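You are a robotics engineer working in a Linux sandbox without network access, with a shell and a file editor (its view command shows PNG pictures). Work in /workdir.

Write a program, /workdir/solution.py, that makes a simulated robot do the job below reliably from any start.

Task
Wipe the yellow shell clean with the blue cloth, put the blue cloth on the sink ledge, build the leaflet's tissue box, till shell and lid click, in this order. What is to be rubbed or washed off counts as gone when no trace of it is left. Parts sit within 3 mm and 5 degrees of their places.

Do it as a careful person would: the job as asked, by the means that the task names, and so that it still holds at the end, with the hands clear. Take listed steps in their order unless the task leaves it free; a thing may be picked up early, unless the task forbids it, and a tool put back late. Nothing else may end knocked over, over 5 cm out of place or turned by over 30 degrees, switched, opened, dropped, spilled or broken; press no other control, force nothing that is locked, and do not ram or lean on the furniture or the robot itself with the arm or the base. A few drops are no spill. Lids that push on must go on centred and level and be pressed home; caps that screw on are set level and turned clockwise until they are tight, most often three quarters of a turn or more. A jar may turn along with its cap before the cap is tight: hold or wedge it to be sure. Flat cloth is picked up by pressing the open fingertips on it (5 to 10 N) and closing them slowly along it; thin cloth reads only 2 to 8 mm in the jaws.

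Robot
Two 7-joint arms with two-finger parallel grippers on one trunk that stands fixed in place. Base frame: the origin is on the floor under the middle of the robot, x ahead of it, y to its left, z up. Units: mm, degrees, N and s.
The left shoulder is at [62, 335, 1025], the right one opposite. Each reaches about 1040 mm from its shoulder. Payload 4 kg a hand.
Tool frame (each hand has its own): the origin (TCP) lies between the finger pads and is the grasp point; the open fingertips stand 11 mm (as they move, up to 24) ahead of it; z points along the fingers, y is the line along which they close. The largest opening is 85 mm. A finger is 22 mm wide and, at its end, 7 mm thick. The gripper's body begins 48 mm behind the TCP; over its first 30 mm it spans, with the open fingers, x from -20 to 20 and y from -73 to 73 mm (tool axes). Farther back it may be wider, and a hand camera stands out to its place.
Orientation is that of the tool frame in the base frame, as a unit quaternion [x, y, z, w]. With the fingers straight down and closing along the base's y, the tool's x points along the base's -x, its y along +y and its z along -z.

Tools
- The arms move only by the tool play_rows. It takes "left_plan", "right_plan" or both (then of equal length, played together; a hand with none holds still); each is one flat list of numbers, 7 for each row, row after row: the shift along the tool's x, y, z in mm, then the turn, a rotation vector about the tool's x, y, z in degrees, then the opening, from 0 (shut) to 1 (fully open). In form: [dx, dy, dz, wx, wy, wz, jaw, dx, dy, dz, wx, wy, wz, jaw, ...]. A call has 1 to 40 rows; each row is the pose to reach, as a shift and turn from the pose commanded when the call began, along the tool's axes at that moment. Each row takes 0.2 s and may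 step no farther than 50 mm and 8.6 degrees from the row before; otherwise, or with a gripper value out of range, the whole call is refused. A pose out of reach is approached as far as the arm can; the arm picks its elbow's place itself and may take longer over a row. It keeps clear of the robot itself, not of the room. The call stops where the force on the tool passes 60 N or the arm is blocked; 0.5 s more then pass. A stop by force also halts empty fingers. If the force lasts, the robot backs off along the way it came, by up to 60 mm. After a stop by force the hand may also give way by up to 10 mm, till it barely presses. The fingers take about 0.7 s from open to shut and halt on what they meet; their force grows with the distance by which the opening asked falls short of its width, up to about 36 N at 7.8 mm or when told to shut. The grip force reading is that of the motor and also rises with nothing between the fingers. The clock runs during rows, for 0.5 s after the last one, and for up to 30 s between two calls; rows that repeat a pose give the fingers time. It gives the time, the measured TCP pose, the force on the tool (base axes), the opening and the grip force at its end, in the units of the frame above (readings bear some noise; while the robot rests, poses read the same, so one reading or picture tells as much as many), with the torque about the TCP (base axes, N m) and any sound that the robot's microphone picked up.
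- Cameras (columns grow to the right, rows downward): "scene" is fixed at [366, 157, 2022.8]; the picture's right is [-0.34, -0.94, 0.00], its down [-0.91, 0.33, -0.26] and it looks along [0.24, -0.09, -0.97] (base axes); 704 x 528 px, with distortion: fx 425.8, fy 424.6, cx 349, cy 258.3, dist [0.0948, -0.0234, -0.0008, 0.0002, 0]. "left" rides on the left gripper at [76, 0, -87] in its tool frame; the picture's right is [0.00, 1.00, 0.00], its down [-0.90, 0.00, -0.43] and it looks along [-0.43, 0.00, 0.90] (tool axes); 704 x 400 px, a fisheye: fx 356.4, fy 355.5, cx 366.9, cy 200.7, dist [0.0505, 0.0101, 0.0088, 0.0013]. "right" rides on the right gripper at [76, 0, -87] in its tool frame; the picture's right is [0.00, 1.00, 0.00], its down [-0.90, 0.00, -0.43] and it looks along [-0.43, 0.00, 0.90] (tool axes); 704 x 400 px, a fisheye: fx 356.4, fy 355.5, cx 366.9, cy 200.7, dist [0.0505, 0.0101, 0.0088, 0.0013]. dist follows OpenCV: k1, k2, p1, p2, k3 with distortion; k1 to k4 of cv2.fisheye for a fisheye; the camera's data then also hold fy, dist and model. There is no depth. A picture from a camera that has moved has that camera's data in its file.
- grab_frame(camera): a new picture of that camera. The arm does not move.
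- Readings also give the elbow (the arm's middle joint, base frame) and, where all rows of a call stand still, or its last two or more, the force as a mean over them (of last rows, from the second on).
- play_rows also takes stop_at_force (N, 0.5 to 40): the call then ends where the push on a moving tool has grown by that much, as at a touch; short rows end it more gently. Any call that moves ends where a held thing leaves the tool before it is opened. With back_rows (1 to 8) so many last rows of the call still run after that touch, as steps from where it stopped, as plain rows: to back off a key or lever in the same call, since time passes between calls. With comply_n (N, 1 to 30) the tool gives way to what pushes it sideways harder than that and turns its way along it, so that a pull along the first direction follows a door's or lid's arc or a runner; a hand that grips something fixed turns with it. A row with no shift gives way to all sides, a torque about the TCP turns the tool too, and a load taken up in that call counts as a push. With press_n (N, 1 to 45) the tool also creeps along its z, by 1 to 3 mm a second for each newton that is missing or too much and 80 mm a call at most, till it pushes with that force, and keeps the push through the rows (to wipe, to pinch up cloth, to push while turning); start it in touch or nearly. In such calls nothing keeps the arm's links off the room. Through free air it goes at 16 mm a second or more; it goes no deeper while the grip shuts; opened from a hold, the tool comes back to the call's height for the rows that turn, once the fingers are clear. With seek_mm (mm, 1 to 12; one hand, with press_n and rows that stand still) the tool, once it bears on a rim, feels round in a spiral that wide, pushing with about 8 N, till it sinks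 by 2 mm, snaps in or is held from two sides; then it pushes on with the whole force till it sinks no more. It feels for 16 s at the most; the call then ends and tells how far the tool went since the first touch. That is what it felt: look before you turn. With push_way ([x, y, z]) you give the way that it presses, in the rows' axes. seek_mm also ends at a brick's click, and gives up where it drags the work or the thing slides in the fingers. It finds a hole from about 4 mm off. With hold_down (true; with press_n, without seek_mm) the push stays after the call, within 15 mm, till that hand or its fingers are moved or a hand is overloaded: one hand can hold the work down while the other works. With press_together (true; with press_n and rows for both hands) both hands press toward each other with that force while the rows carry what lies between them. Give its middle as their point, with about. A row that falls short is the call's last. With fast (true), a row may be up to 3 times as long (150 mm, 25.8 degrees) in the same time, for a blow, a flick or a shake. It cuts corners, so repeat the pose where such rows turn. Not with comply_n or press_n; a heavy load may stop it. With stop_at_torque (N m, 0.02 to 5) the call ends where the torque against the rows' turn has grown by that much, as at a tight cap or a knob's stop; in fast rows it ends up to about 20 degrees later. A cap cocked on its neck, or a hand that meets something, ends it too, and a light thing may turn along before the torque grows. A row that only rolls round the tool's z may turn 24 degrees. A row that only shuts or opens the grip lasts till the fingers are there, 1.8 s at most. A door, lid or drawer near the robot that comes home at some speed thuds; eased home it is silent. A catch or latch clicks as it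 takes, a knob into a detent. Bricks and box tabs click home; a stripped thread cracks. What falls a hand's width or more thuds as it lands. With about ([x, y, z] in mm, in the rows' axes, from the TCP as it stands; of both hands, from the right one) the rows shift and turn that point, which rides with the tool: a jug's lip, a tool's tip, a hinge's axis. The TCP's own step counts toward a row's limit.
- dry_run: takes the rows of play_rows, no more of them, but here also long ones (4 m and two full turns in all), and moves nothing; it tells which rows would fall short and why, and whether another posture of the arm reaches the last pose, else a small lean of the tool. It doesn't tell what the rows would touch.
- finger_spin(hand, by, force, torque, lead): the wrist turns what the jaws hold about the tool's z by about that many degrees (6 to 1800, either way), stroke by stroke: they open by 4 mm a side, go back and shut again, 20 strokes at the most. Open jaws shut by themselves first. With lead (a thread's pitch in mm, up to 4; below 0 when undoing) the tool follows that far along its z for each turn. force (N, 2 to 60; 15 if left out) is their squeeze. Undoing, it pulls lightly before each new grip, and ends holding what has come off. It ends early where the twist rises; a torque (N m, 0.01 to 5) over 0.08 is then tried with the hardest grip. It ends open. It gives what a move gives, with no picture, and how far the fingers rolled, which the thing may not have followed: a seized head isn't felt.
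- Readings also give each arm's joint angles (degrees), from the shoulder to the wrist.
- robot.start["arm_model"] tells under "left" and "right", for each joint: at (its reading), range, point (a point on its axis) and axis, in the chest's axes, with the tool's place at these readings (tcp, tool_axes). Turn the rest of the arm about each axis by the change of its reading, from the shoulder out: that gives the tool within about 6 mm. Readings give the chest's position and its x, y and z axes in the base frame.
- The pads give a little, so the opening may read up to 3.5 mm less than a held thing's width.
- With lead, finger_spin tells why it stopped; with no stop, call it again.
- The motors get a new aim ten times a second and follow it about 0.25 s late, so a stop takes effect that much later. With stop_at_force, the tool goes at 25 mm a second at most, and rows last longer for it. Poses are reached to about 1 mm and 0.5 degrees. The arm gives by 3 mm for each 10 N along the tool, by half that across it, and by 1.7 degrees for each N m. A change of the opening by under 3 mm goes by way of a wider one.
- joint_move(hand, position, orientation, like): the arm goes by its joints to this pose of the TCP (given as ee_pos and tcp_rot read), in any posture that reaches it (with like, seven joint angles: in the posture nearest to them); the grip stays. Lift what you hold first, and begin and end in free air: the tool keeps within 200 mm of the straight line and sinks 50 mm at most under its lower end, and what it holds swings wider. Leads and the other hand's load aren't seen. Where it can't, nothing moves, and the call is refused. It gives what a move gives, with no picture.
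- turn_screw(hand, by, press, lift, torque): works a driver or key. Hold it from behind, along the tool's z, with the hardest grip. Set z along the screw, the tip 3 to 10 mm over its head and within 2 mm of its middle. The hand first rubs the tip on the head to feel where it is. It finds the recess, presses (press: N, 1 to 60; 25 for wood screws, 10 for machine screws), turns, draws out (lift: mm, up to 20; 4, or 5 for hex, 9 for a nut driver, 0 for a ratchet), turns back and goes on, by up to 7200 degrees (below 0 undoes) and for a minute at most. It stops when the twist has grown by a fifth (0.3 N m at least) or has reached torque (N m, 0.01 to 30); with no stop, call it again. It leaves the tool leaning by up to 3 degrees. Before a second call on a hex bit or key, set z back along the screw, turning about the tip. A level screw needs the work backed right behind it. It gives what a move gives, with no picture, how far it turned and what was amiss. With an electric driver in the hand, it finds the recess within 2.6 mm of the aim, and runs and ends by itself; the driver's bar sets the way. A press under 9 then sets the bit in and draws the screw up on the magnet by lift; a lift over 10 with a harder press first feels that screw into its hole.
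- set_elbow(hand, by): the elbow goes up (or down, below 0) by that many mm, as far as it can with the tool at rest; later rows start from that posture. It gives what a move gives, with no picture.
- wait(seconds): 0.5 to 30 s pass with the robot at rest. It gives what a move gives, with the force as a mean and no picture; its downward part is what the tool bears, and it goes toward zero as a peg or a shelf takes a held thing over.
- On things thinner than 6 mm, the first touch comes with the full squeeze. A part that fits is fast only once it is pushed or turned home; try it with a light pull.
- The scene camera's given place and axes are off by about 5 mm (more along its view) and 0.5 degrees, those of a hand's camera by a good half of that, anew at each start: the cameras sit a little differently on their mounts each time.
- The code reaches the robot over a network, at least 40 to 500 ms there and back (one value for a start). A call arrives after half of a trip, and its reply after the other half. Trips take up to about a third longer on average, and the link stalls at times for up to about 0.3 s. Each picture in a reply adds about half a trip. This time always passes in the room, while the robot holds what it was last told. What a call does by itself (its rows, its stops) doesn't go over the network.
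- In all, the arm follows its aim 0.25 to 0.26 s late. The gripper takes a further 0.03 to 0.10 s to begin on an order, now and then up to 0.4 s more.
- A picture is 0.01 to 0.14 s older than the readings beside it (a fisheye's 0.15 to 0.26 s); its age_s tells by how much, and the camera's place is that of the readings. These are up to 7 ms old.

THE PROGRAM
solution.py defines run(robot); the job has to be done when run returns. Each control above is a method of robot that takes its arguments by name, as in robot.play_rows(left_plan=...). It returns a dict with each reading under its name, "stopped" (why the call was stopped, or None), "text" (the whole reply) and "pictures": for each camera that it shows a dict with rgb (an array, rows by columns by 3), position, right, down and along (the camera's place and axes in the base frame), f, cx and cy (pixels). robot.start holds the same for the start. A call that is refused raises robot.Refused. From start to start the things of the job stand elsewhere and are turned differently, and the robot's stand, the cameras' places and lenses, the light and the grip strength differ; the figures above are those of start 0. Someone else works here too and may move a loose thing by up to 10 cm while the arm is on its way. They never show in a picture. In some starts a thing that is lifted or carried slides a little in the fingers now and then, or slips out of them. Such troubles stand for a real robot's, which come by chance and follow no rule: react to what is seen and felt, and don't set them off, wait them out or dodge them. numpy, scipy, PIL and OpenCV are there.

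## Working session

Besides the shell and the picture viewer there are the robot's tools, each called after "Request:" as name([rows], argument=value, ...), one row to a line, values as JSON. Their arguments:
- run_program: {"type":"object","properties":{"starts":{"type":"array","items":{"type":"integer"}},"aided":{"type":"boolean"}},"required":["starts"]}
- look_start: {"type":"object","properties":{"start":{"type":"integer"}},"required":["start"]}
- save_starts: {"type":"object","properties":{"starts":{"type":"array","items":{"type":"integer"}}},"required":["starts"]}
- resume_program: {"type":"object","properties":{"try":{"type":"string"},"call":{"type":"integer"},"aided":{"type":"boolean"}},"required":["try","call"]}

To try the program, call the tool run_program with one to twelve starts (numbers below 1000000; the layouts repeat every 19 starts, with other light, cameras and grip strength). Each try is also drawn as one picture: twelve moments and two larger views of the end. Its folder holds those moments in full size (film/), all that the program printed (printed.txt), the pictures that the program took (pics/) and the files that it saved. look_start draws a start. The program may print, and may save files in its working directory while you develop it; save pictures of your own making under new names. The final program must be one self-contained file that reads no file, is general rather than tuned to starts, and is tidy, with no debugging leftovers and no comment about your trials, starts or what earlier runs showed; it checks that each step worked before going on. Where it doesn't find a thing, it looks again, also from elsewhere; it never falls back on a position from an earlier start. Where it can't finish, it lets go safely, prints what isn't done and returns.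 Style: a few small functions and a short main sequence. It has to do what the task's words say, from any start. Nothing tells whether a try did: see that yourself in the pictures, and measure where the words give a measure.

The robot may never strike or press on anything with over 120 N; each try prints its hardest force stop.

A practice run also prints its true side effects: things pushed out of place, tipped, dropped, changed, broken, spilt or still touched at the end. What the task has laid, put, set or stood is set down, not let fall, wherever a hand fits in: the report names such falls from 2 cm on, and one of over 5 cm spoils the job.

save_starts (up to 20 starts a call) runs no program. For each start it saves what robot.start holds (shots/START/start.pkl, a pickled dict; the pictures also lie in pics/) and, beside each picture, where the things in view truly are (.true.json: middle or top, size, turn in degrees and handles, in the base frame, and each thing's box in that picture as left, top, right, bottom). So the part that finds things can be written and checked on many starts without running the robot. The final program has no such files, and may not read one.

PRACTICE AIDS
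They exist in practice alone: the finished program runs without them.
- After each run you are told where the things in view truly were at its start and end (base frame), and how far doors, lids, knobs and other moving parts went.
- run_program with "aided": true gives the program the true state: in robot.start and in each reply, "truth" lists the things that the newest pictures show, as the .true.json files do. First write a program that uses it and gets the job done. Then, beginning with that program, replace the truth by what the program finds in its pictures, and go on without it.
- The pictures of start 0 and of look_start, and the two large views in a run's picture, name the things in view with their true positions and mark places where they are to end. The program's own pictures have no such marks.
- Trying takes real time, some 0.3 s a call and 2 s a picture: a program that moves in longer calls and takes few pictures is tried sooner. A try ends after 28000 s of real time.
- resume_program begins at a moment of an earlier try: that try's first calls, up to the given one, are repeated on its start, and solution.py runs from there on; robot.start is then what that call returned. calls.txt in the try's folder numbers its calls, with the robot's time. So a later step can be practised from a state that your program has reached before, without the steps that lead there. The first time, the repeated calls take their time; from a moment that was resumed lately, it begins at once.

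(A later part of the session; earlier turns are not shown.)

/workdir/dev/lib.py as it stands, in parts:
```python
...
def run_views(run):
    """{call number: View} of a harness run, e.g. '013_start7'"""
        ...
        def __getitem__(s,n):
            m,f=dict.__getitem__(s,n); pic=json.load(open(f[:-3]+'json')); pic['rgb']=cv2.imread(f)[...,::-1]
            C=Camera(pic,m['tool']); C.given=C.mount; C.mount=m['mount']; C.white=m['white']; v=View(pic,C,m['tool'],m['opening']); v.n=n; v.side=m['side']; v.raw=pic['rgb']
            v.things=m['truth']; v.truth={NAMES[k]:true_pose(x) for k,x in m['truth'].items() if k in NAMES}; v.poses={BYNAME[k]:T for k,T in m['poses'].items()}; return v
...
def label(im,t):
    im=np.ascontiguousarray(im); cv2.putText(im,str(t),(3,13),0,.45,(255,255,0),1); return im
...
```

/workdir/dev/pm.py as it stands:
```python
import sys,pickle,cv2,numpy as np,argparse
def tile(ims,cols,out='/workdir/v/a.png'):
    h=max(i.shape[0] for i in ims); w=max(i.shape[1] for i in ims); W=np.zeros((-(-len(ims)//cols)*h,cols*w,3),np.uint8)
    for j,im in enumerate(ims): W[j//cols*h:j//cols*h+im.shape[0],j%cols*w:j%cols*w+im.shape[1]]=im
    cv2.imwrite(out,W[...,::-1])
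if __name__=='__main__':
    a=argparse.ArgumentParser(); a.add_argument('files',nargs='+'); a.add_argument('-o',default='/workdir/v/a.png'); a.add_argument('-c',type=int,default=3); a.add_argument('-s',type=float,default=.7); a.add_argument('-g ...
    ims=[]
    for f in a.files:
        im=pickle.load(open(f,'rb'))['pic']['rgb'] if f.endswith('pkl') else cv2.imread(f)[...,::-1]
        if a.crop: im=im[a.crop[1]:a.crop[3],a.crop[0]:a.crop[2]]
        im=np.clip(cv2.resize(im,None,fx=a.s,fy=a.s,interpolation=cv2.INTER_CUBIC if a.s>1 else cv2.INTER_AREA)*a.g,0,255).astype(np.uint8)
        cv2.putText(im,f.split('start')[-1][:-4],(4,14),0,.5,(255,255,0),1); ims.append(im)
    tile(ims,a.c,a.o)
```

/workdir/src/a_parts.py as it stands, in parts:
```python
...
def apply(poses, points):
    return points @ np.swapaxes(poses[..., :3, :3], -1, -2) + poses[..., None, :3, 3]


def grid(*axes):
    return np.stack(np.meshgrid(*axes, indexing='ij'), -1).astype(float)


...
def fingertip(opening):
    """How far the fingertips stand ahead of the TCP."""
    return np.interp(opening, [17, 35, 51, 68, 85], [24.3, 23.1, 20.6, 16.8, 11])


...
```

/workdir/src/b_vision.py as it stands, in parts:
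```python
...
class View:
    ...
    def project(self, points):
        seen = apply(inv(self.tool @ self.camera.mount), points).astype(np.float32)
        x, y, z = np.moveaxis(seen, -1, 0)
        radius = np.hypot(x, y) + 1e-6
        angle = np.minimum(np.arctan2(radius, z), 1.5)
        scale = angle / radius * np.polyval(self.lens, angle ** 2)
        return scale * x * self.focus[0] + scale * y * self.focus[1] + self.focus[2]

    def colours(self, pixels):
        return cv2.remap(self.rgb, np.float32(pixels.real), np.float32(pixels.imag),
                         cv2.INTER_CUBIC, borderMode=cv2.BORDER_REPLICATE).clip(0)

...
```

```bash
cd /workdir/dev; python3 - <<'EOF'
from lib import *
V=run_views('015_start21'); ims=[]
for n in V:
    v=V[n]; M=dict.__getitem__(V,n)[0]
    if (abs(M['opening']-34)<1.5 and len(ims)==1) or (M['opening']>84 and len(ims)==0 and n>100):
        op=M['opening']; tip=fingertip(op)
        P=grid([11],np.arange(-8,48,.125),np.arange(-60,6,.125))[0]; P[...,1]+=op/2; P[...,2]+=tip
        im=np.clip((v.colours(v.project(apply(v.tool,P)))/255)**.5*400,0,255).astype(np.uint8); im=np.ascontiguousarray(im.transpose(1,0,2))
        for y in range(0,48,10): cv2.line(im,((y+8)*8,0),((y+8)*8,999),(255,0,255),1)
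        for z in range(-50,1,10): cv2.line(im,(0,(z+60)*8),(999,(z+60)*8),(255,0,255),1)
        ims.append(label(im,op))
tile(ims,2)
EOF
```

```text
(no output)
```

View /workdir/v/a.png

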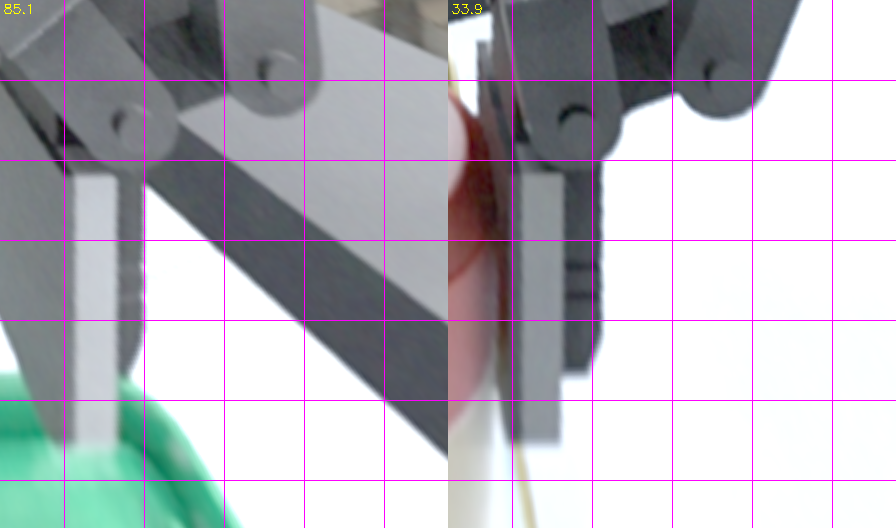

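```bash
cd /workdir && wc -l src/* dev/*.py && cat src/a_parts.py src/b_vision.py
```

```text
   183 src/a_parts.py
   226 src/b_vision.py
   153 src/c_arm.py
   568 src/d_job.py
    36 dev/cam.py
    30 dev/col.py
    20 dev/crops.py
    23 dev/data.py
    12 dev/dbg.py
    29 dev/e1.py
    40 dev/e10.py
    13 dev/e11.py
    47 dev/e2.py
    22 dev/e3.py
    21 dev/e4.py
    30 dev/e5.py
    45 dev/e6.py
    26 dev/e7.py
    38 dev/e8.py
    36 dev/e9.py
     6 dev/ed.py
    58 dev/fit0.py
    40 dev/fit1.py
    26 dev/fit2.py
    98 dev/harness.py
    31 dev/kin.py
    19 dev/lay.py
    43 dev/lib.py
    60 dev/lib0.py
    16 dev/lib1.py
    65 dev/m0.py
    90 dev/m1.py
    20 dev/mont.py
     1 dev/nowipe.py
    19 dev/ov.py
    32 dev/plan_test.py
    14 dev/pm.py
    11 dev/slips.py
     9 dev/sv.py
     8 dev/t1.py
    28 dev/t2.py
     6 dev/t3.py
    30 dev/t4.py
    16 dev/t5.py
    12 dev/t6.py
    46 dev/t7.py
    17 dev/t8.py
    21 dev/u1.py
    10 dev/u2.py
    19 dev/u3.py
     8 dev/u4.py
    17 dev/u5.py
   168 dev/vis.py
  2662 total
"""Wipe the shell, lay the cloth on the sink ledge and build the slim tissue box.

Poses are 4 x 4 matrices in the base frame, in mm and degrees. A part's origin is the middle
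of its underside and its x runs along it; on base and shell, +x is the pot's end.
"""
import cv2
import numpy as np
from numpy.linalg import inv, norm
from scipy.spatial.transform import Rotation

COUNTER = 850.0
DOWN = np.diag([1.0, -1.0, -1.0, 1.0])


class Setback(Exception):
    """A step did not work; a fresh look and another try may mend it."""


class GiveUp(Exception):
    """A step failed in all of its tries."""


# ---------------------------------------------------------------- geometry

def shift(x=0.0, y=0.0, z=0.0):
    pose = np.eye(4)
    pose[:3, 3] = x, y, z
    return pose


def turn(x=0.0, y=0.0, z=0.0):
    pose = np.eye(4)
    pose[:3, :3] = cv2.Rodrigues(np.radians([x, y, z]))[0]
    return pose


def nudge(numbers):
    return shift(*numbers[:3]) @ turn(*numbers[3:])


def rotvec(pose):
    return Rotation.from_matrix(pose[:3, :3]).as_rotvec(degrees=True)


def yaw_of(pose):
    return np.degrees(np.arctan2(pose[1, 0] - pose[0, 1], pose[0, 0] + pose[1, 1]))


def tilt_of(pose):
    return np.degrees(np.arccos(min(pose[2, 2], 1)))


def levelled(pose):
    return shift(*pose[:3, 3]) @ turn(z=yaw_of(pose))


def distance(a, b):
    return norm(a[:3, 3] - b[:3, 3])


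def apply(poses, points):
    return points @ np.swapaxes(poses[..., :3, :3], -1, -2) + poses[..., None, :3, 3]


def grid(*axes):
    return np.stack(np.meshgrid(*axes, indexing='ij'), -1).astype(float)


def level_poses(rows):
    """One pose for each row of x, y, z and yaw."""
    poses = np.tile(np.eye(4), (len(rows), 1, 1))
    poses[:, :3, 3] = rows[:, :3]
    poses[:, :3, :3] = Rotation.from_euler('z', rows[:, 3:], degrees=True).as_matrix()
    return poses


def fingertip(opening):
    """How far the fingertips stand ahead of the TCP."""
    return np.interp(opening, [17, 35, 51, 68, 85], [24.3, 23.1, 20.6, 16.8, 11])


# ---------------------------------------------------------------- the parts

# The normals of the two faces that meet at an edge, each as (upward, outward). An edge shows
# where just one of them faces the camera, so that RIM and HOLE always do.
TOP, FOOT, INNER_FOOT = ((1, 0), (0, 1)), ((-1, 0), (0, 1)), ((-1, 0), (0, -1))
RIM, HOLE = ((1, 0), (-1, 0.05)), ((1, 0), (-1, -0.05))


def edge(corners, z, kind=RIM):
    """Points on a level line that runs anticlockwise: place, direction and both normals."""
    corners = np.c_[corners, np.full(len(corners), float(z))]
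    along = np.r_[0, np.cumsum(norm(np.diff(corners, axis=0), axis=1))]
    count = max(int(along[-1] / 4), 1)
    steps = (np.arange(count) + 0.5) * along[-1] / count
    before, place, after = (np.stack([np.interp(steps + d, along, c) for c in corners.T], 1)
                            for d in (-0.3, 0, 0.3))
    direction = (after - before) / norm(after - before, axis=1, keepdims=True)
    normals = [out * np.cross(direction, [0, 0, 1]) + [0, 0, up] for up, out in kind]
    return np.stack([place, direction, *normals], 1)


def oblong(length, width, radius=0.1):
    angle = np.radians(np.arange(0, 360, 90)[:, None] + np.linspace(0, 90, 9))
    x = np.c_[[1, -1, -1, 1]] * (length / 2 - radius) + radius * np.cos(angle)
    y = np.c_[[1, 1, -1, -1]] * (width / 2 - radius) + radius * np.sin(angle)
    return np.c_[x.ravel(), y.ravel()][np.r_[:36, 0]]


def oval(length, width, x=0):
    angle = np.radians(np.arange(0, 361, 6))
    return np.c_[x + length / 2 * np.cos(angle), width / 2 * np.sin(angle)]


def upright(edges):
    """Stands level edges up in the plane of x and z."""
    return edges[..., [0, 2, 1]]


def barrel(radius, heights):
    """The sides of an upright cylinder."""
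    spoke = lambda angle: turn(z=angle)[:3, 0]
    return np.array([[radius * spoke(a) + [0, 0, z], [0, 0, 1], spoke(a - 9), spoke(a + 9)]
                     for a in range(0, 360, 18) for z in heights])


class Part:
    """What a part looks like, how it is held and where it belongs in the box.

    colour: its chroma at the points of patch.  sign: edges that only its +x end has.
    hold: the TCP on it.  width: what the jaws then read.  jaws: their opening to take and to
    leave it.  spins: turns that leave it the same.  mouth: how far above its seat it can catch.
    """

    def __init__(self, name, size, colour, patch, edges, hold, width, jaws, seat,
                 mouth=0, spins=(0, 180), sign=None, clicks=False):
        self.name, self.size, self.colour = name, np.array(size, float), np.array(colour)
        self.patch, self.edges = patch[::max(len(patch) // 12, 1), 0], np.concatenate(edges)
        self.holds = [shift(0, side * hold[0], hold[1]) @ turn(z=flip) @ DOWN
                      for side in ((1, -1) if hold[0] else (1,)) for flip in (0, 180)]
        self.width, self.jaws, self.seat, self.mouth = width, jaws, seat, mouth
        self.spins, self.sign, self.clicks = spins, sign, clicks
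        self.body = grid(*(np.linspace(-s / 2, s / 2, int(s / 20) + 2) for s in size[:2]),
                         [0, size[2]]).reshape(-1, 3)
        self.room = [(-self.size / 2 - (20, 45, 300), self.size / 2 + (20, 45, 300))]


DIVIDER_OUTLINE = [(32.4, 14), (32.4, 50.5), (20, 50.5), (19.7, 67), (17, 70),
                   (-17, 70), (-19.7, 67), (-20, 50.5), (-32.4, 50.5), (-32.4, 14)]
BASE = Part('green base', (209, 81, 18), (-0.62, -0.33), edge(oblong(185, 55), 12),
            [edge(oblong(208.6, 80.7, 12.7), 17.9, TOP)],
            hold=(38.7, 32), width=3.5, jaws=(26, 16), seat=shift(), spins=(0,),
            sign=np.concatenate([edge(oval(38.6, 38.6, 75.5), 10.3),
                                 edge([(47.5, -20), (47.5, 20)], 10.3)]))
PACK = Part('tissue pack', (136, 57, 52), (-0.19, 0.03), edge(oblong(115, 40), 52),
            [edge(oblong(134.1, 55, 5.2), 49.4), edge(oval(86.9, 22.8), 52.1, HOLE)],
            hold=(0, 38), width=57, jaws=(85, 68), seat=shift(-23.3, 0, 6), mouth=5)
FRAME = Part('steel frame', (132, 56, 17), (0.03, -0.04), edge(oblong(122, 42), 3),
             [edge(oblong(131.7, 55.1), 2.5)]
             + [edge(side * np.array([(45, 14.2), (-45, 14.2)]), 2.6, HOLE) for side in (-1, 1)],
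             hold=(0, 17), width=56, jaws=(70, 66), seat=shift(-23.3, 0, 58))
SHELL = Part('yellow shell', (200, 72, 78), (0.13, -0.38), edge(oblong(197, 69, 6), 78),
             [edge(oblong(199.9, 71.7, 8.1), 77.5), edge(oblong(194.2, 65.9, 5.2), 78, HOLE),
              edge(oblong(199.4, 71.4, 8), 0, FOOT), edge(oblong(194, 66, 5), 0, INNER_FOOT)],
             hold=(0, 55), width=72, jaws=(85, 85), seat=shift(0, 0, 6), mouth=12, spins=(0,),
             sign=np.concatenate([upright(edge([(x, 12), (x, 68)], y))
                                  for x in (47.3, 56.4) for y in (-28, 28)]), clicks=True)
DIVIDER = Part('green divider', (65, 3, 70), (-0.33, -0.33), upright(edge(oblong(30, 24) + (0, 48), 0)),
               [upright(edge(DIVIDER_OUTLINE, 1.4, TOP)), upright(edge(DIVIDER_OUTLINE, -1.4, FOOT))],
               hold=(0, 72), width=3, jaws=(20, 9), seat=shift(51.8, 0, 6) @ turn(z=90), mouth=78)
POT = Part('toothpick pot', (34, 34, 94), (0.65, -0.15), edge(oval(24, 24), 94),
           [edge(oval(33.5, 33.5), 90.5, TOP), edge(oval(34.2, 34.2), 72.6, FOOT),
            edge(oval(33.3, 33.3), 1, FOOT), barrel(16.8, range(10, 90, 10))],
           hold=(0, 85), width=34, jaws=(48, 43), seat=shift(75.5, 0, 6), mouth=5,
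           spins=range(0, 360, 30))
LID = Part('quilted lid', (150, 72, 14), (0.05, -0.115), edge(oblong(120, 48), 14),
           [edge(oblong(149.7, 72.1, 7.7), 13.4, TOP), edge(oblong(149.8, 71.6, 7.7), 5.8, FOOT),
            edge(oblong(86, 23.3, 11.6), 13.4, HOLE)],
           hold=(0, 22), width=72, jaws=(85, 85), seat=shift(-25, 0, 78), mouth=6, clicks=True)
PARTS = (BASE, PACK, FRAME, SHELL, DIVIDER, POT, LID)
ON_BOARD = (DIVIDER, LID, FRAME)


# ---------------------------------------------------------------- seeing

def chroma(rgb):
    log = np.log(rgb.astype(np.float32) + 25)
    return log[..., ::2] - log[..., 1:2]


def likeness(colour, wanted):
    return np.exp(-((colour - wanted) ** 2).sum(-1) / (0.04 + 0.45 * norm(wanted)) ** 2)


class Camera:
    """A hand's camera: its pose on the tool and the chroma that it gives to the grey counter."""

    def __init__(self, picture, tool):
        pose = shift(*picture['position'])
        u, _, v = np.linalg.svd(np.array([picture[k] for k in ('right', 'down', 'along')]).T)
        pose[:3, :3] = u @ v
        self.mount, self.white = inv(tool) @ pose, np.zeros(2, np.float32)


class View:
    """A picture from a hand's fisheye camera. Pixels are complex: column + 1j * row."""

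    def __init__(self, picture, camera, tool, opening):
        self.camera, self.tool = camera, tool
        self.rgb = cv2.GaussianBlur(picture['rgb'].astype(np.float32), (0, 0), 0.7)
        self.focus = picture['f'], 1j * picture['fy'], picture['cx'] + 1j * picture['cy']
        self.lens = np.r_[picture['dist'][::-1], 1].tolist()
        self.clear = np.zeros(self.rgb.shape[:2], np.uint8)
        self.clear[3:-3, 3:-3] = 1
        inner, tip = opening / 2 - 1, fingertip(opening) + 1
        finger = (inner, tip), (inner + 10, tip), (inner, -45), (opening / 4 + 55, -45)
        for side in (-1, 1):
            self.hide(apply(tool, np.array([(x, side * y, z) for x in (-12, 12) for y, z in finger])))

    def hide(self, points):
        """Leaves out of account what lies behind a body with these corners."""
        pixels = self.project(points)
        cv2.fillConvexPoly(self.clear, cv2.convexHull(np.int32(np.c_[pixels.real, pixels.imag])), 0)

    def project(self, points):
        seen = apply(inv(self.tool @ self.camera.mount), points).astype(np.float32)
        x, y, z = np.moveaxis(seen, -1, 0)
        radius = np.hypot(x, y) + 1e-6
        angle = np.minimum(np.arctan2(radius, z), 1.5)
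        scale = angle / radius * np.polyval(self.lens, angle ** 2)
        return scale * x * self.focus[0] + scale * y * self.focus[1] + self.focus[2]

    def colours(self, pixels):
        return cv2.remap(self.rgb, np.float32(pixels.real), np.float32(pixels.imag),
                         cv2.INTER_CUBIC, borderMode=cv2.BORDER_REPLICATE).clip(0)

    def tinted(self, rgb, colour):
        return likeness(chroma(rgb) - self.camera.white, colour)

    def trace(self, edges, poses):
        """Where edges fall in the picture, their normals there, and which of them show."""
        pixels = self.project(apply(poses, edges[:, 0]))
        way = self.project(apply(poses, edges[:, 0] + edges[:, 1])) - pixels
        sight = apply(inv(poses), (self.tool @ self.camera.mount)[None, :3, 3]) - edges[:, 0]
        outline = (sight * edges[:, 2]).sum(-1) * (sight * edges[:, 3]).sum(-1) < 0
        return pixels, 1j * way / (abs(way) + 1e-9), outline & (lookup(self.clear, pixels) > 0)

    def grain(self, blur):
        """The direction of the picture's edges about each pixel, as a doubled angle."""
        tones = np.dstack([chroma(self.rgb), 0.6 * np.log(self.rgb.mean(2) + 30)])
        slope = (cv2.Sobel(tones, -1, 1, 0) + 1j * cv2.Sobel(tones, -1, 0, 1)) / 8
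        square = (slope ** 2).sum(-1)
        square /= abs(square) + 0.02 ** 2
        soft = cv2.GaussianBlur(np.dstack([square.real, square.imag, abs(square)]), (0, 0), blur)
        return (soft[..., 0] + 1j * soft[..., 1]) / (soft[..., 2] + 0.5 / blur)

    def match(self, part, pose, reach):
        """The picture's edge next to each edge point of the part, with a weight for each."""
        pixels, normal, shown = self.trace(part.edges, pose)
        outside = self.project(apply(pose, part.edges[:, [0, 2, 3]].sum(1))) - pixels
        normal *= np.where((outside * normal.conj()).real < 0, -1, 1)
        steps = np.arange(-2 * reach - 2, 2 * reach + 2.1, 0.25)
        profile = sum(self.colours(pixels[:, None] + normal[:, None] * (steps + aside))
                      for aside in (-1j, 0, 1j)) / 3
        change = profile[:, 11:-5] - profile[:, 5:-11]
        slope = norm(change - 0.6 * change.mean(2, keepdims=True), axis=2) / self.rgb.mean()
        tint, steps = self.tinted(profile, part.colour), steps[8:-8]
        peak = (slope > np.roll(slope, 1, 1)) & (slope >= np.roll(slope, -1, 1))
        peak[:, [0, -1]] = False
        merit = (peak * slope / (slope + 0.08) * (0.15 + (tint[:, :-16] - tint[:, 16:]).clip(0))
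                 * np.exp(-0.5 * (steps / reach) ** 2))
        best = np.clip(merit.argmax(1), 1, len(steps) - 2)
        before, top, after = (slope[np.arange(len(best)), best + i] for i in (-1, 0, 1))
        fine = np.clip((after - before) / np.maximum(2 * top - before - after, 1e-9), -1, 1) / 8
        weight = shown * merit.any(1) * np.clip(top / 0.03 - 0.5, 0, 1)
        return pixels + normal * (steps[best] + fine), normal, weight


def lookup(image, pixels):
    rows = np.clip(pixels.imag + 0.5, 0, image.shape[0] - 1).astype(int)
    return image[rows, np.clip(pixels.real + 0.5, 0, image.shape[1] - 1).astype(int)]


# How far a fit may shift and turn a part along and about its own axes, then the camera.
SLIDING = (30, 30, 0, 0, 0, 20)
LEVEL = (30, 30, 5, 0, 0, 20)
LOOSE = (30, 30, 8, 6, 6, 20)
HELD = (1.5, 0.3, 5, 0, 1.5, 0.3)
MOUNT = (5, 5, 10, 1, 1, 1)


def fit(part, views, guess, freedom, reaches=(6, 4, 2.5, 1.5, 1)):
    """Lays the part's edges on those of the pictures; twelve freedoms also calibrate the camera."""
    camera, mount = views[0].camera, views[0].camera.mount
    free = np.flatnonzero(freedom)
    stiffness = np.array(freedom, float)[free] ** -2
    numbers = np.zeros(12)

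    def errors(numbers, found):
        camera.mount = mount @ nudge(numbers[6:])
        points = apply(guess @ nudge(numbers[:6]), part.edges[:, 0])
        return np.concatenate([((view.project(points) - pixels) * normal.conj()).real * weight
                               for view, (pixels, normal, weight) in zip(views, found)])

    for reach in reaches:
        found = [view.match(part, guess @ nudge(numbers[:6]), reach) for view in views]
        error = errors(numbers, found)
        slopes = np.stack([(errors(numbers + d, found) - error) / 0.05
                           for d in 0.05 * np.eye(12)[free]], 1)
        for _ in range(3):
            trust = slopes.T / (1 + (2.5 * error / reach) ** 2)
            numbers[free] -= np.linalg.solve(trust @ slopes + np.diag(stiffness),
                                             trust @ error + stiffness * numbers[free])
            error = errors(numbers, found)
    return guess @ nudge(numbers[:6])


def agreement(part, views, pose):
    """The share of the part's edges that the pictures bear out; its ends count as much as its sides."""
    kinds = np.array([abs(part.edges[:, 1, 0]) > 0.7, abs(part.edges[:, 1, 0]) <= 0.7], float)
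    borne_out, shown = 1, 4
    for view in views:
        pixels, _, visible = view.trace(part.edges, pose)
        found, _, weight = view.match(part, pose, 1.5)
        borne_out += kinds @ (weight * (abs(found - pixels) < 1.2))
        shown += kinds @ visible
    return np.sqrt(np.prod(borne_out / shown))


def best_fit(part, views, guesses, freedom):
    fits = [fit(part, views, guess, freedom) for guess in guesses]
    return max(fits, key=lambda pose: agreement(part, views, pose))


def along_grain(edges, views, poses, blur):
    """How well edges follow the pictures' grain, for each of many poses."""
    total, count = np.zeros((2, len(poses)))
    for view in views:
        grain = view.grain(blur)
        for chunk in np.array_split(np.arange(len(poses)), len(poses) // 2000 + 1):
            pixels, normal, shown = view.trace(edges, poses[chunk])
            total[chunk] += (shown * (lookup(grain, pixels) * normal.conj() ** 2).real).sum(1)
            count[chunk] += shown.sum(1)
    return total / (count + 8)


def in_colour(part, views, poses, blur):
    """How well the pictures show the part's colour, for each of many poses."""
    total, count = np.zeros((2, len(poses)))
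    points = apply(poses, part.patch)
    for view in views:
        tint = cv2.dilate(view.tinted(view.rgb, part.colour), np.ones((blur + 1, blur + 1)))
        pixels = view.project(points)
        total += lookup(view.clear * tint, pixels).sum(1)
        count += lookup(view.clear, pixels).sum(1)
    return total / (count + 2)


def search(part, views, low, high, heights):
    """The likeliest pose of a part between two corners of the counter, from coarse to fine."""
    yaws = [0] if part is POT else np.arange(0, 180, 9)
    rows = grid(*(np.arange(a, b, 10) for a, b in zip(low, high)), heights, yaws).reshape(-1, 4)
    edges, dice = part.edges[::1 if part is POT else len(part.edges) // 56 + 1], np.random.default_rng(0)
    for blur, keep, spread in ((5, 200, 4), (3, 60, 2), (2, 5, 0)):
        colour = in_colour(part, views, level_poses(rows), blur)
        rows, colour = (a[np.argsort(-colour)[:12000]] for a in (rows, colour))
        rating = along_grain(edges, views, level_poses(rows), blur) * np.sqrt(colour)
        rows = rows[np.argsort(-rating)[:keep]]
        if spread:
            rows = np.repeat(rows, 30, 0) + dice.normal(size=(30 * keep, 4)) * spread * [1, 1, 0, 0.8]
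    return best_fit(part, views, level_poses(rows), LOOSE)


def oriented(part, views, pose):
    """The pose, turned so that the base's ring or the shell's grooves are at +x."""
    if part.sign is None:
        return pose
    both = np.array([pose, pose @ turn(z=180)])
    return both[along_grain(part.sign, views, both, 2).argmax()]


def cloth_in(view):
    """A level pose in the thick of the blue cloth, with y along it, or None."""
    points = grid(*(c + np.arange(-400, 400, 4) for c in view.tool[:2, 3]), [COUNTER + 8])[:, :, 0]
    pixels = view.project(points)
    blue = (chroma(view.colours(pixels)) - view.camera.white)[..., 1] * lookup(view.clear, pixels)
    blue = cv2.GaussianBlur(np.float32(blue * (points[..., 1] < 100)), (0, 0), 2)
    depth = cv2.distanceTransform(np.uint8(blue > max(blue.max() / 2, 0.12)), cv2.DIST_L2, 5)
    if depth.max() < 6.5:
        return None
    _, blobs = cv2.connectedComponents(np.uint8(depth > 2))
    blob = blobs == blobs.flat[depth.argmax()]
    across = np.linalg.eigh(np.cov(points[blob][:, :2].T))[1][:, 0]
    middle = np.average(points[blob], 0, depth[blob] ** 2)
    return shift(*middle) @ turn(z=np.degrees(np.arctan(across[1] / (across[0] + 1e-9))))


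def darkness(view, points):
    """How much darker than round about, both across and upward, each point of a grid looks."""
    pixels = view.project(points)
    tone = cv2.blur(np.log(view.colours(pixels).mean(2) + 10), (1, 7))
    dark = np.min([cv2.morphologyEx(tone, cv2.MORPH_BLACKHAT, np.ones(size)) for size in ((35, 1), (1, 17))], 0)
    return cv2.dilate(dark * lookup(view.clear, pixels), np.ones((3, 3)))


def marks_in(views, face):
    """The points of the shell's -y wall that are dark from every side, unlike its reflections."""
    points = grid(np.arange(-88, 89), [-36], np.arange(7, 73))[:, 0]
    return points[np.min([darkness(view, apply(face, points)) for view in views], 0) > 0.11]
```

```bash
cd /workdir && cat src/c_arm.py
```

```text
# ---------------------------------------------------------------- moving

WRIST, REACH = 309.5, 722.0      # from the TCP back to the wrist; from the shoulder to the wrist
CLEAR = COUNTER + 115            # nothing on the work area stands as high as this


class Arm:
    def __init__(self, robot, side):
        self.robot, self.side, self.reading = robot, side, robot.start
        self.sign = 1 if side == 'left' else -1
        self.shoulder = np.array([60.0, 330 * self.sign, 1025])
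        self.rest = shift(380, 400 * self.sign, 1120) @ DOWN
        self.camera = Camera(robot.start['pictures'][side], self.pose)
        self.opening, self.holding, self.clicked = 85, False, False

    def read(self, name):
        return np.array(self.reading[f'{self.side}_{name}'], float)

    @property
    def pose(self):
        pose = shift(*self.read('ee_pos'))
        pose[:3, :3] = Rotation.from_quat(self.read('tcp_rot')).as_matrix()
        return pose

    def wrist(self, pose):
        return pose[:3, 3] - WRIST * pose[:3, 2] - self.shoulder

    def excess(self, pose):
        """By how much a pose is out of reach."""
        return norm(self.wrist(pose)) - REACH

    def heading(self, pose):
        x, y, _ = self.wrist(pose)
        return np.degrees(np.arctan2(y, x))

    def twist(self, pose):
        """The roll of the wrist at a pose."""
        return (yaw_of(pose @ DOWN) - self.heading(pose) + 180) % 360 - 180

    def handier(self, pose):
        """The pose or its half turn, whichever twists the wrist less."""
        return min(pose, pose @ turn(z=180), key=lambda p: abs(self.twist(p)))

    def leaned(self, pose, pivot=None):
        """The pose, leaned outward about a point till it is in reach."""
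        pivot = pose[:3, 3] if pivot is None else pivot[:3, 3]
        for _ in range(60):
            if self.excess(pose) <= 0:
                break
            axis = turn(z=self.heading(pose))[:3, 1]
            pose = shift(*pivot) @ turn(*-axis) @ shift(*-pivot) @ pose
        return pose

    def facing(self, point, gap, pitch=0):
        """The pose that sets the camera a gap from a point; at a pitch of 25 it looks down."""
        return self.leaned(point @ DOWN @ turn(y=pitch) @ shift(0.43 * gap - 76, 0, 87 - 0.9 * gap), point)

    def take_reply(self, reply):
        self.reading = reply
        self.clicked |= any('snap' in line or 'click' in line
                            for line in reply['text'].splitlines() if line.startswith('heard'))
        if self.holding and (self.read('grip_width') < 1 or 'left the tool' in (reply['stopped'] or '')):
            self.holding = False
            raise Setback('it slipped out of the fingers')
        return reply['stopped']

    def play(self, rows, **options):
        plan = {f'{self.side}_plan': np.ravel(rows).astype(float).tolist()}
        return self.take_reply(self.robot.play_rows(**plan, **options))

    def follow(self, goals, step=30, still=0, **options):
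        """Goes through poses in straight lines; tells what stopped it, if anything."""
        start = last = self.pose
        path = []
        for goal in goals:
            offset, angles = goal[:3, 3] - last[:3, 3], rotvec(inv(last) @ goal)
            shares = np.linspace(0, 1, int(max(norm(offset) / step, norm(angles) / 8)) + 2)[1:]
            path += [shift(*offset * s) @ last @ turn(*angles * s) for s in shares]
            last = goal
        path += [last] * still
        for i in range(0, len(path), 40):
            steps = [inv(start) @ pose for pose in path[i:i + 40]]
            stop = self.play([[*s[:3, 3], *rotvec(s), self.opening / 85] for s in steps], **options)
            if stop:
                return stop
            start = start @ steps[-1]

    def feel(self, goal, force=4, step=4):
        """Goes slowly toward a pose; tells whether it touched something on the way."""
        return bool(self.follow([goal], step, stop_at_force=force))

    def rise(self, height, step=15):
        self.follow([self.leaned(shift(z=height) @ self.pose)], step)

    def travel(self, goal, height=CLEAR + 25):
        """Up to a height, across and down to a pose, rolling the wrist the way that it can go."""
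        def numbers(pose):
            yaw = self.heading(pose) + self.twist(pose)
            return np.r_[pose[:3, 3], rotvec(pose @ DOWN @ turn(z=-yaw))[:2], yaw]

        start, end = numbers(self.pose), numbers(goal)
        corners = [start, *(np.r_[n[:2], max(n[2], height), n[3:]] for n in (start, end)), end]
        path = []
        for a, b in zip(corners, corners[1:]):
            count = int(np.ceil(max(norm((b - a)[:3]) / 29, norm((b - a)[3:]) / 7.5)))
            path += [self.leaned(shift(*n[:3]) @ turn(*n[3:5]) @ turn(z=n[5]) @ DOWN)
                     for n in np.linspace(a, b, count + 1)[1:]]
        if self.follow(path) or distance(self.pose, goal) > 25:
            raise Setback('the arm did not get there')

    def settle(self, goal):
        """Takes out the last millimetre that the joints' friction leaves."""
        for _ in range(6):
            offset, angles = goal[:3, 3] - self.pose[:3, 3], rotvec(inv(self.pose) @ goal)
            if norm(offset[:2]) + 1.5 * abs(angles[2]) < 0.5 and abs(offset[2]) < 1.5 and norm(angles) < 0.6:
                return
            self.follow([shift(*0.7 * offset) @ self.pose @ turn(*0.7 * angles)], still=3)

    def unfold(self):
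        """Takes the rest pose, in the posture from which the work area is reached."""
        like = [-self.sign * self.heading(self.rest), 25, 0, 75, 0, 80, -self.sign * self.twist(self.rest)]
        self.take_reply(self.robot.joint_move(
            hand=self.side, position=self.rest[:3, 3].tolist(), orientation=[1.0, 0.0, 0.0, 0.0], like=like))

    def park(self):
        if distance(self.pose, self.rest) > 30:
            self.travel(self.rest)

    def grip(self, opening):
        """Opens or shuts the jaws; gives the width that they then read."""
        self.opening, self.holding = opening, False
        self.play([[0, 0, 0, 0, 0, 0, opening / 85]])
        return self.read('grip_width')

    def press(self, force):
        self.play([[0, 0, 0, 0, 0, 0, self.opening / 85]] * 5, press_n=force)

    def ease(self):
        """Takes the push off what the hand has pressed on."""
        for _ in range(4):
            push = self.read('wrist_force')[2]
            if push > 3:
                self.rise(0.35 * push)

    def look(self, pose=None):
        """A view from a pose, or from where the hand is."""
        if pose is not None:
            self.travel(pose)
        self.take_reply(self.robot.wait(seconds=0.8))
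        picture = self.robot.grab_frame(camera=self.side)['pictures'][self.side]
        return View(picture, self.camera, self.pose, float(self.read('grip_width')))
```

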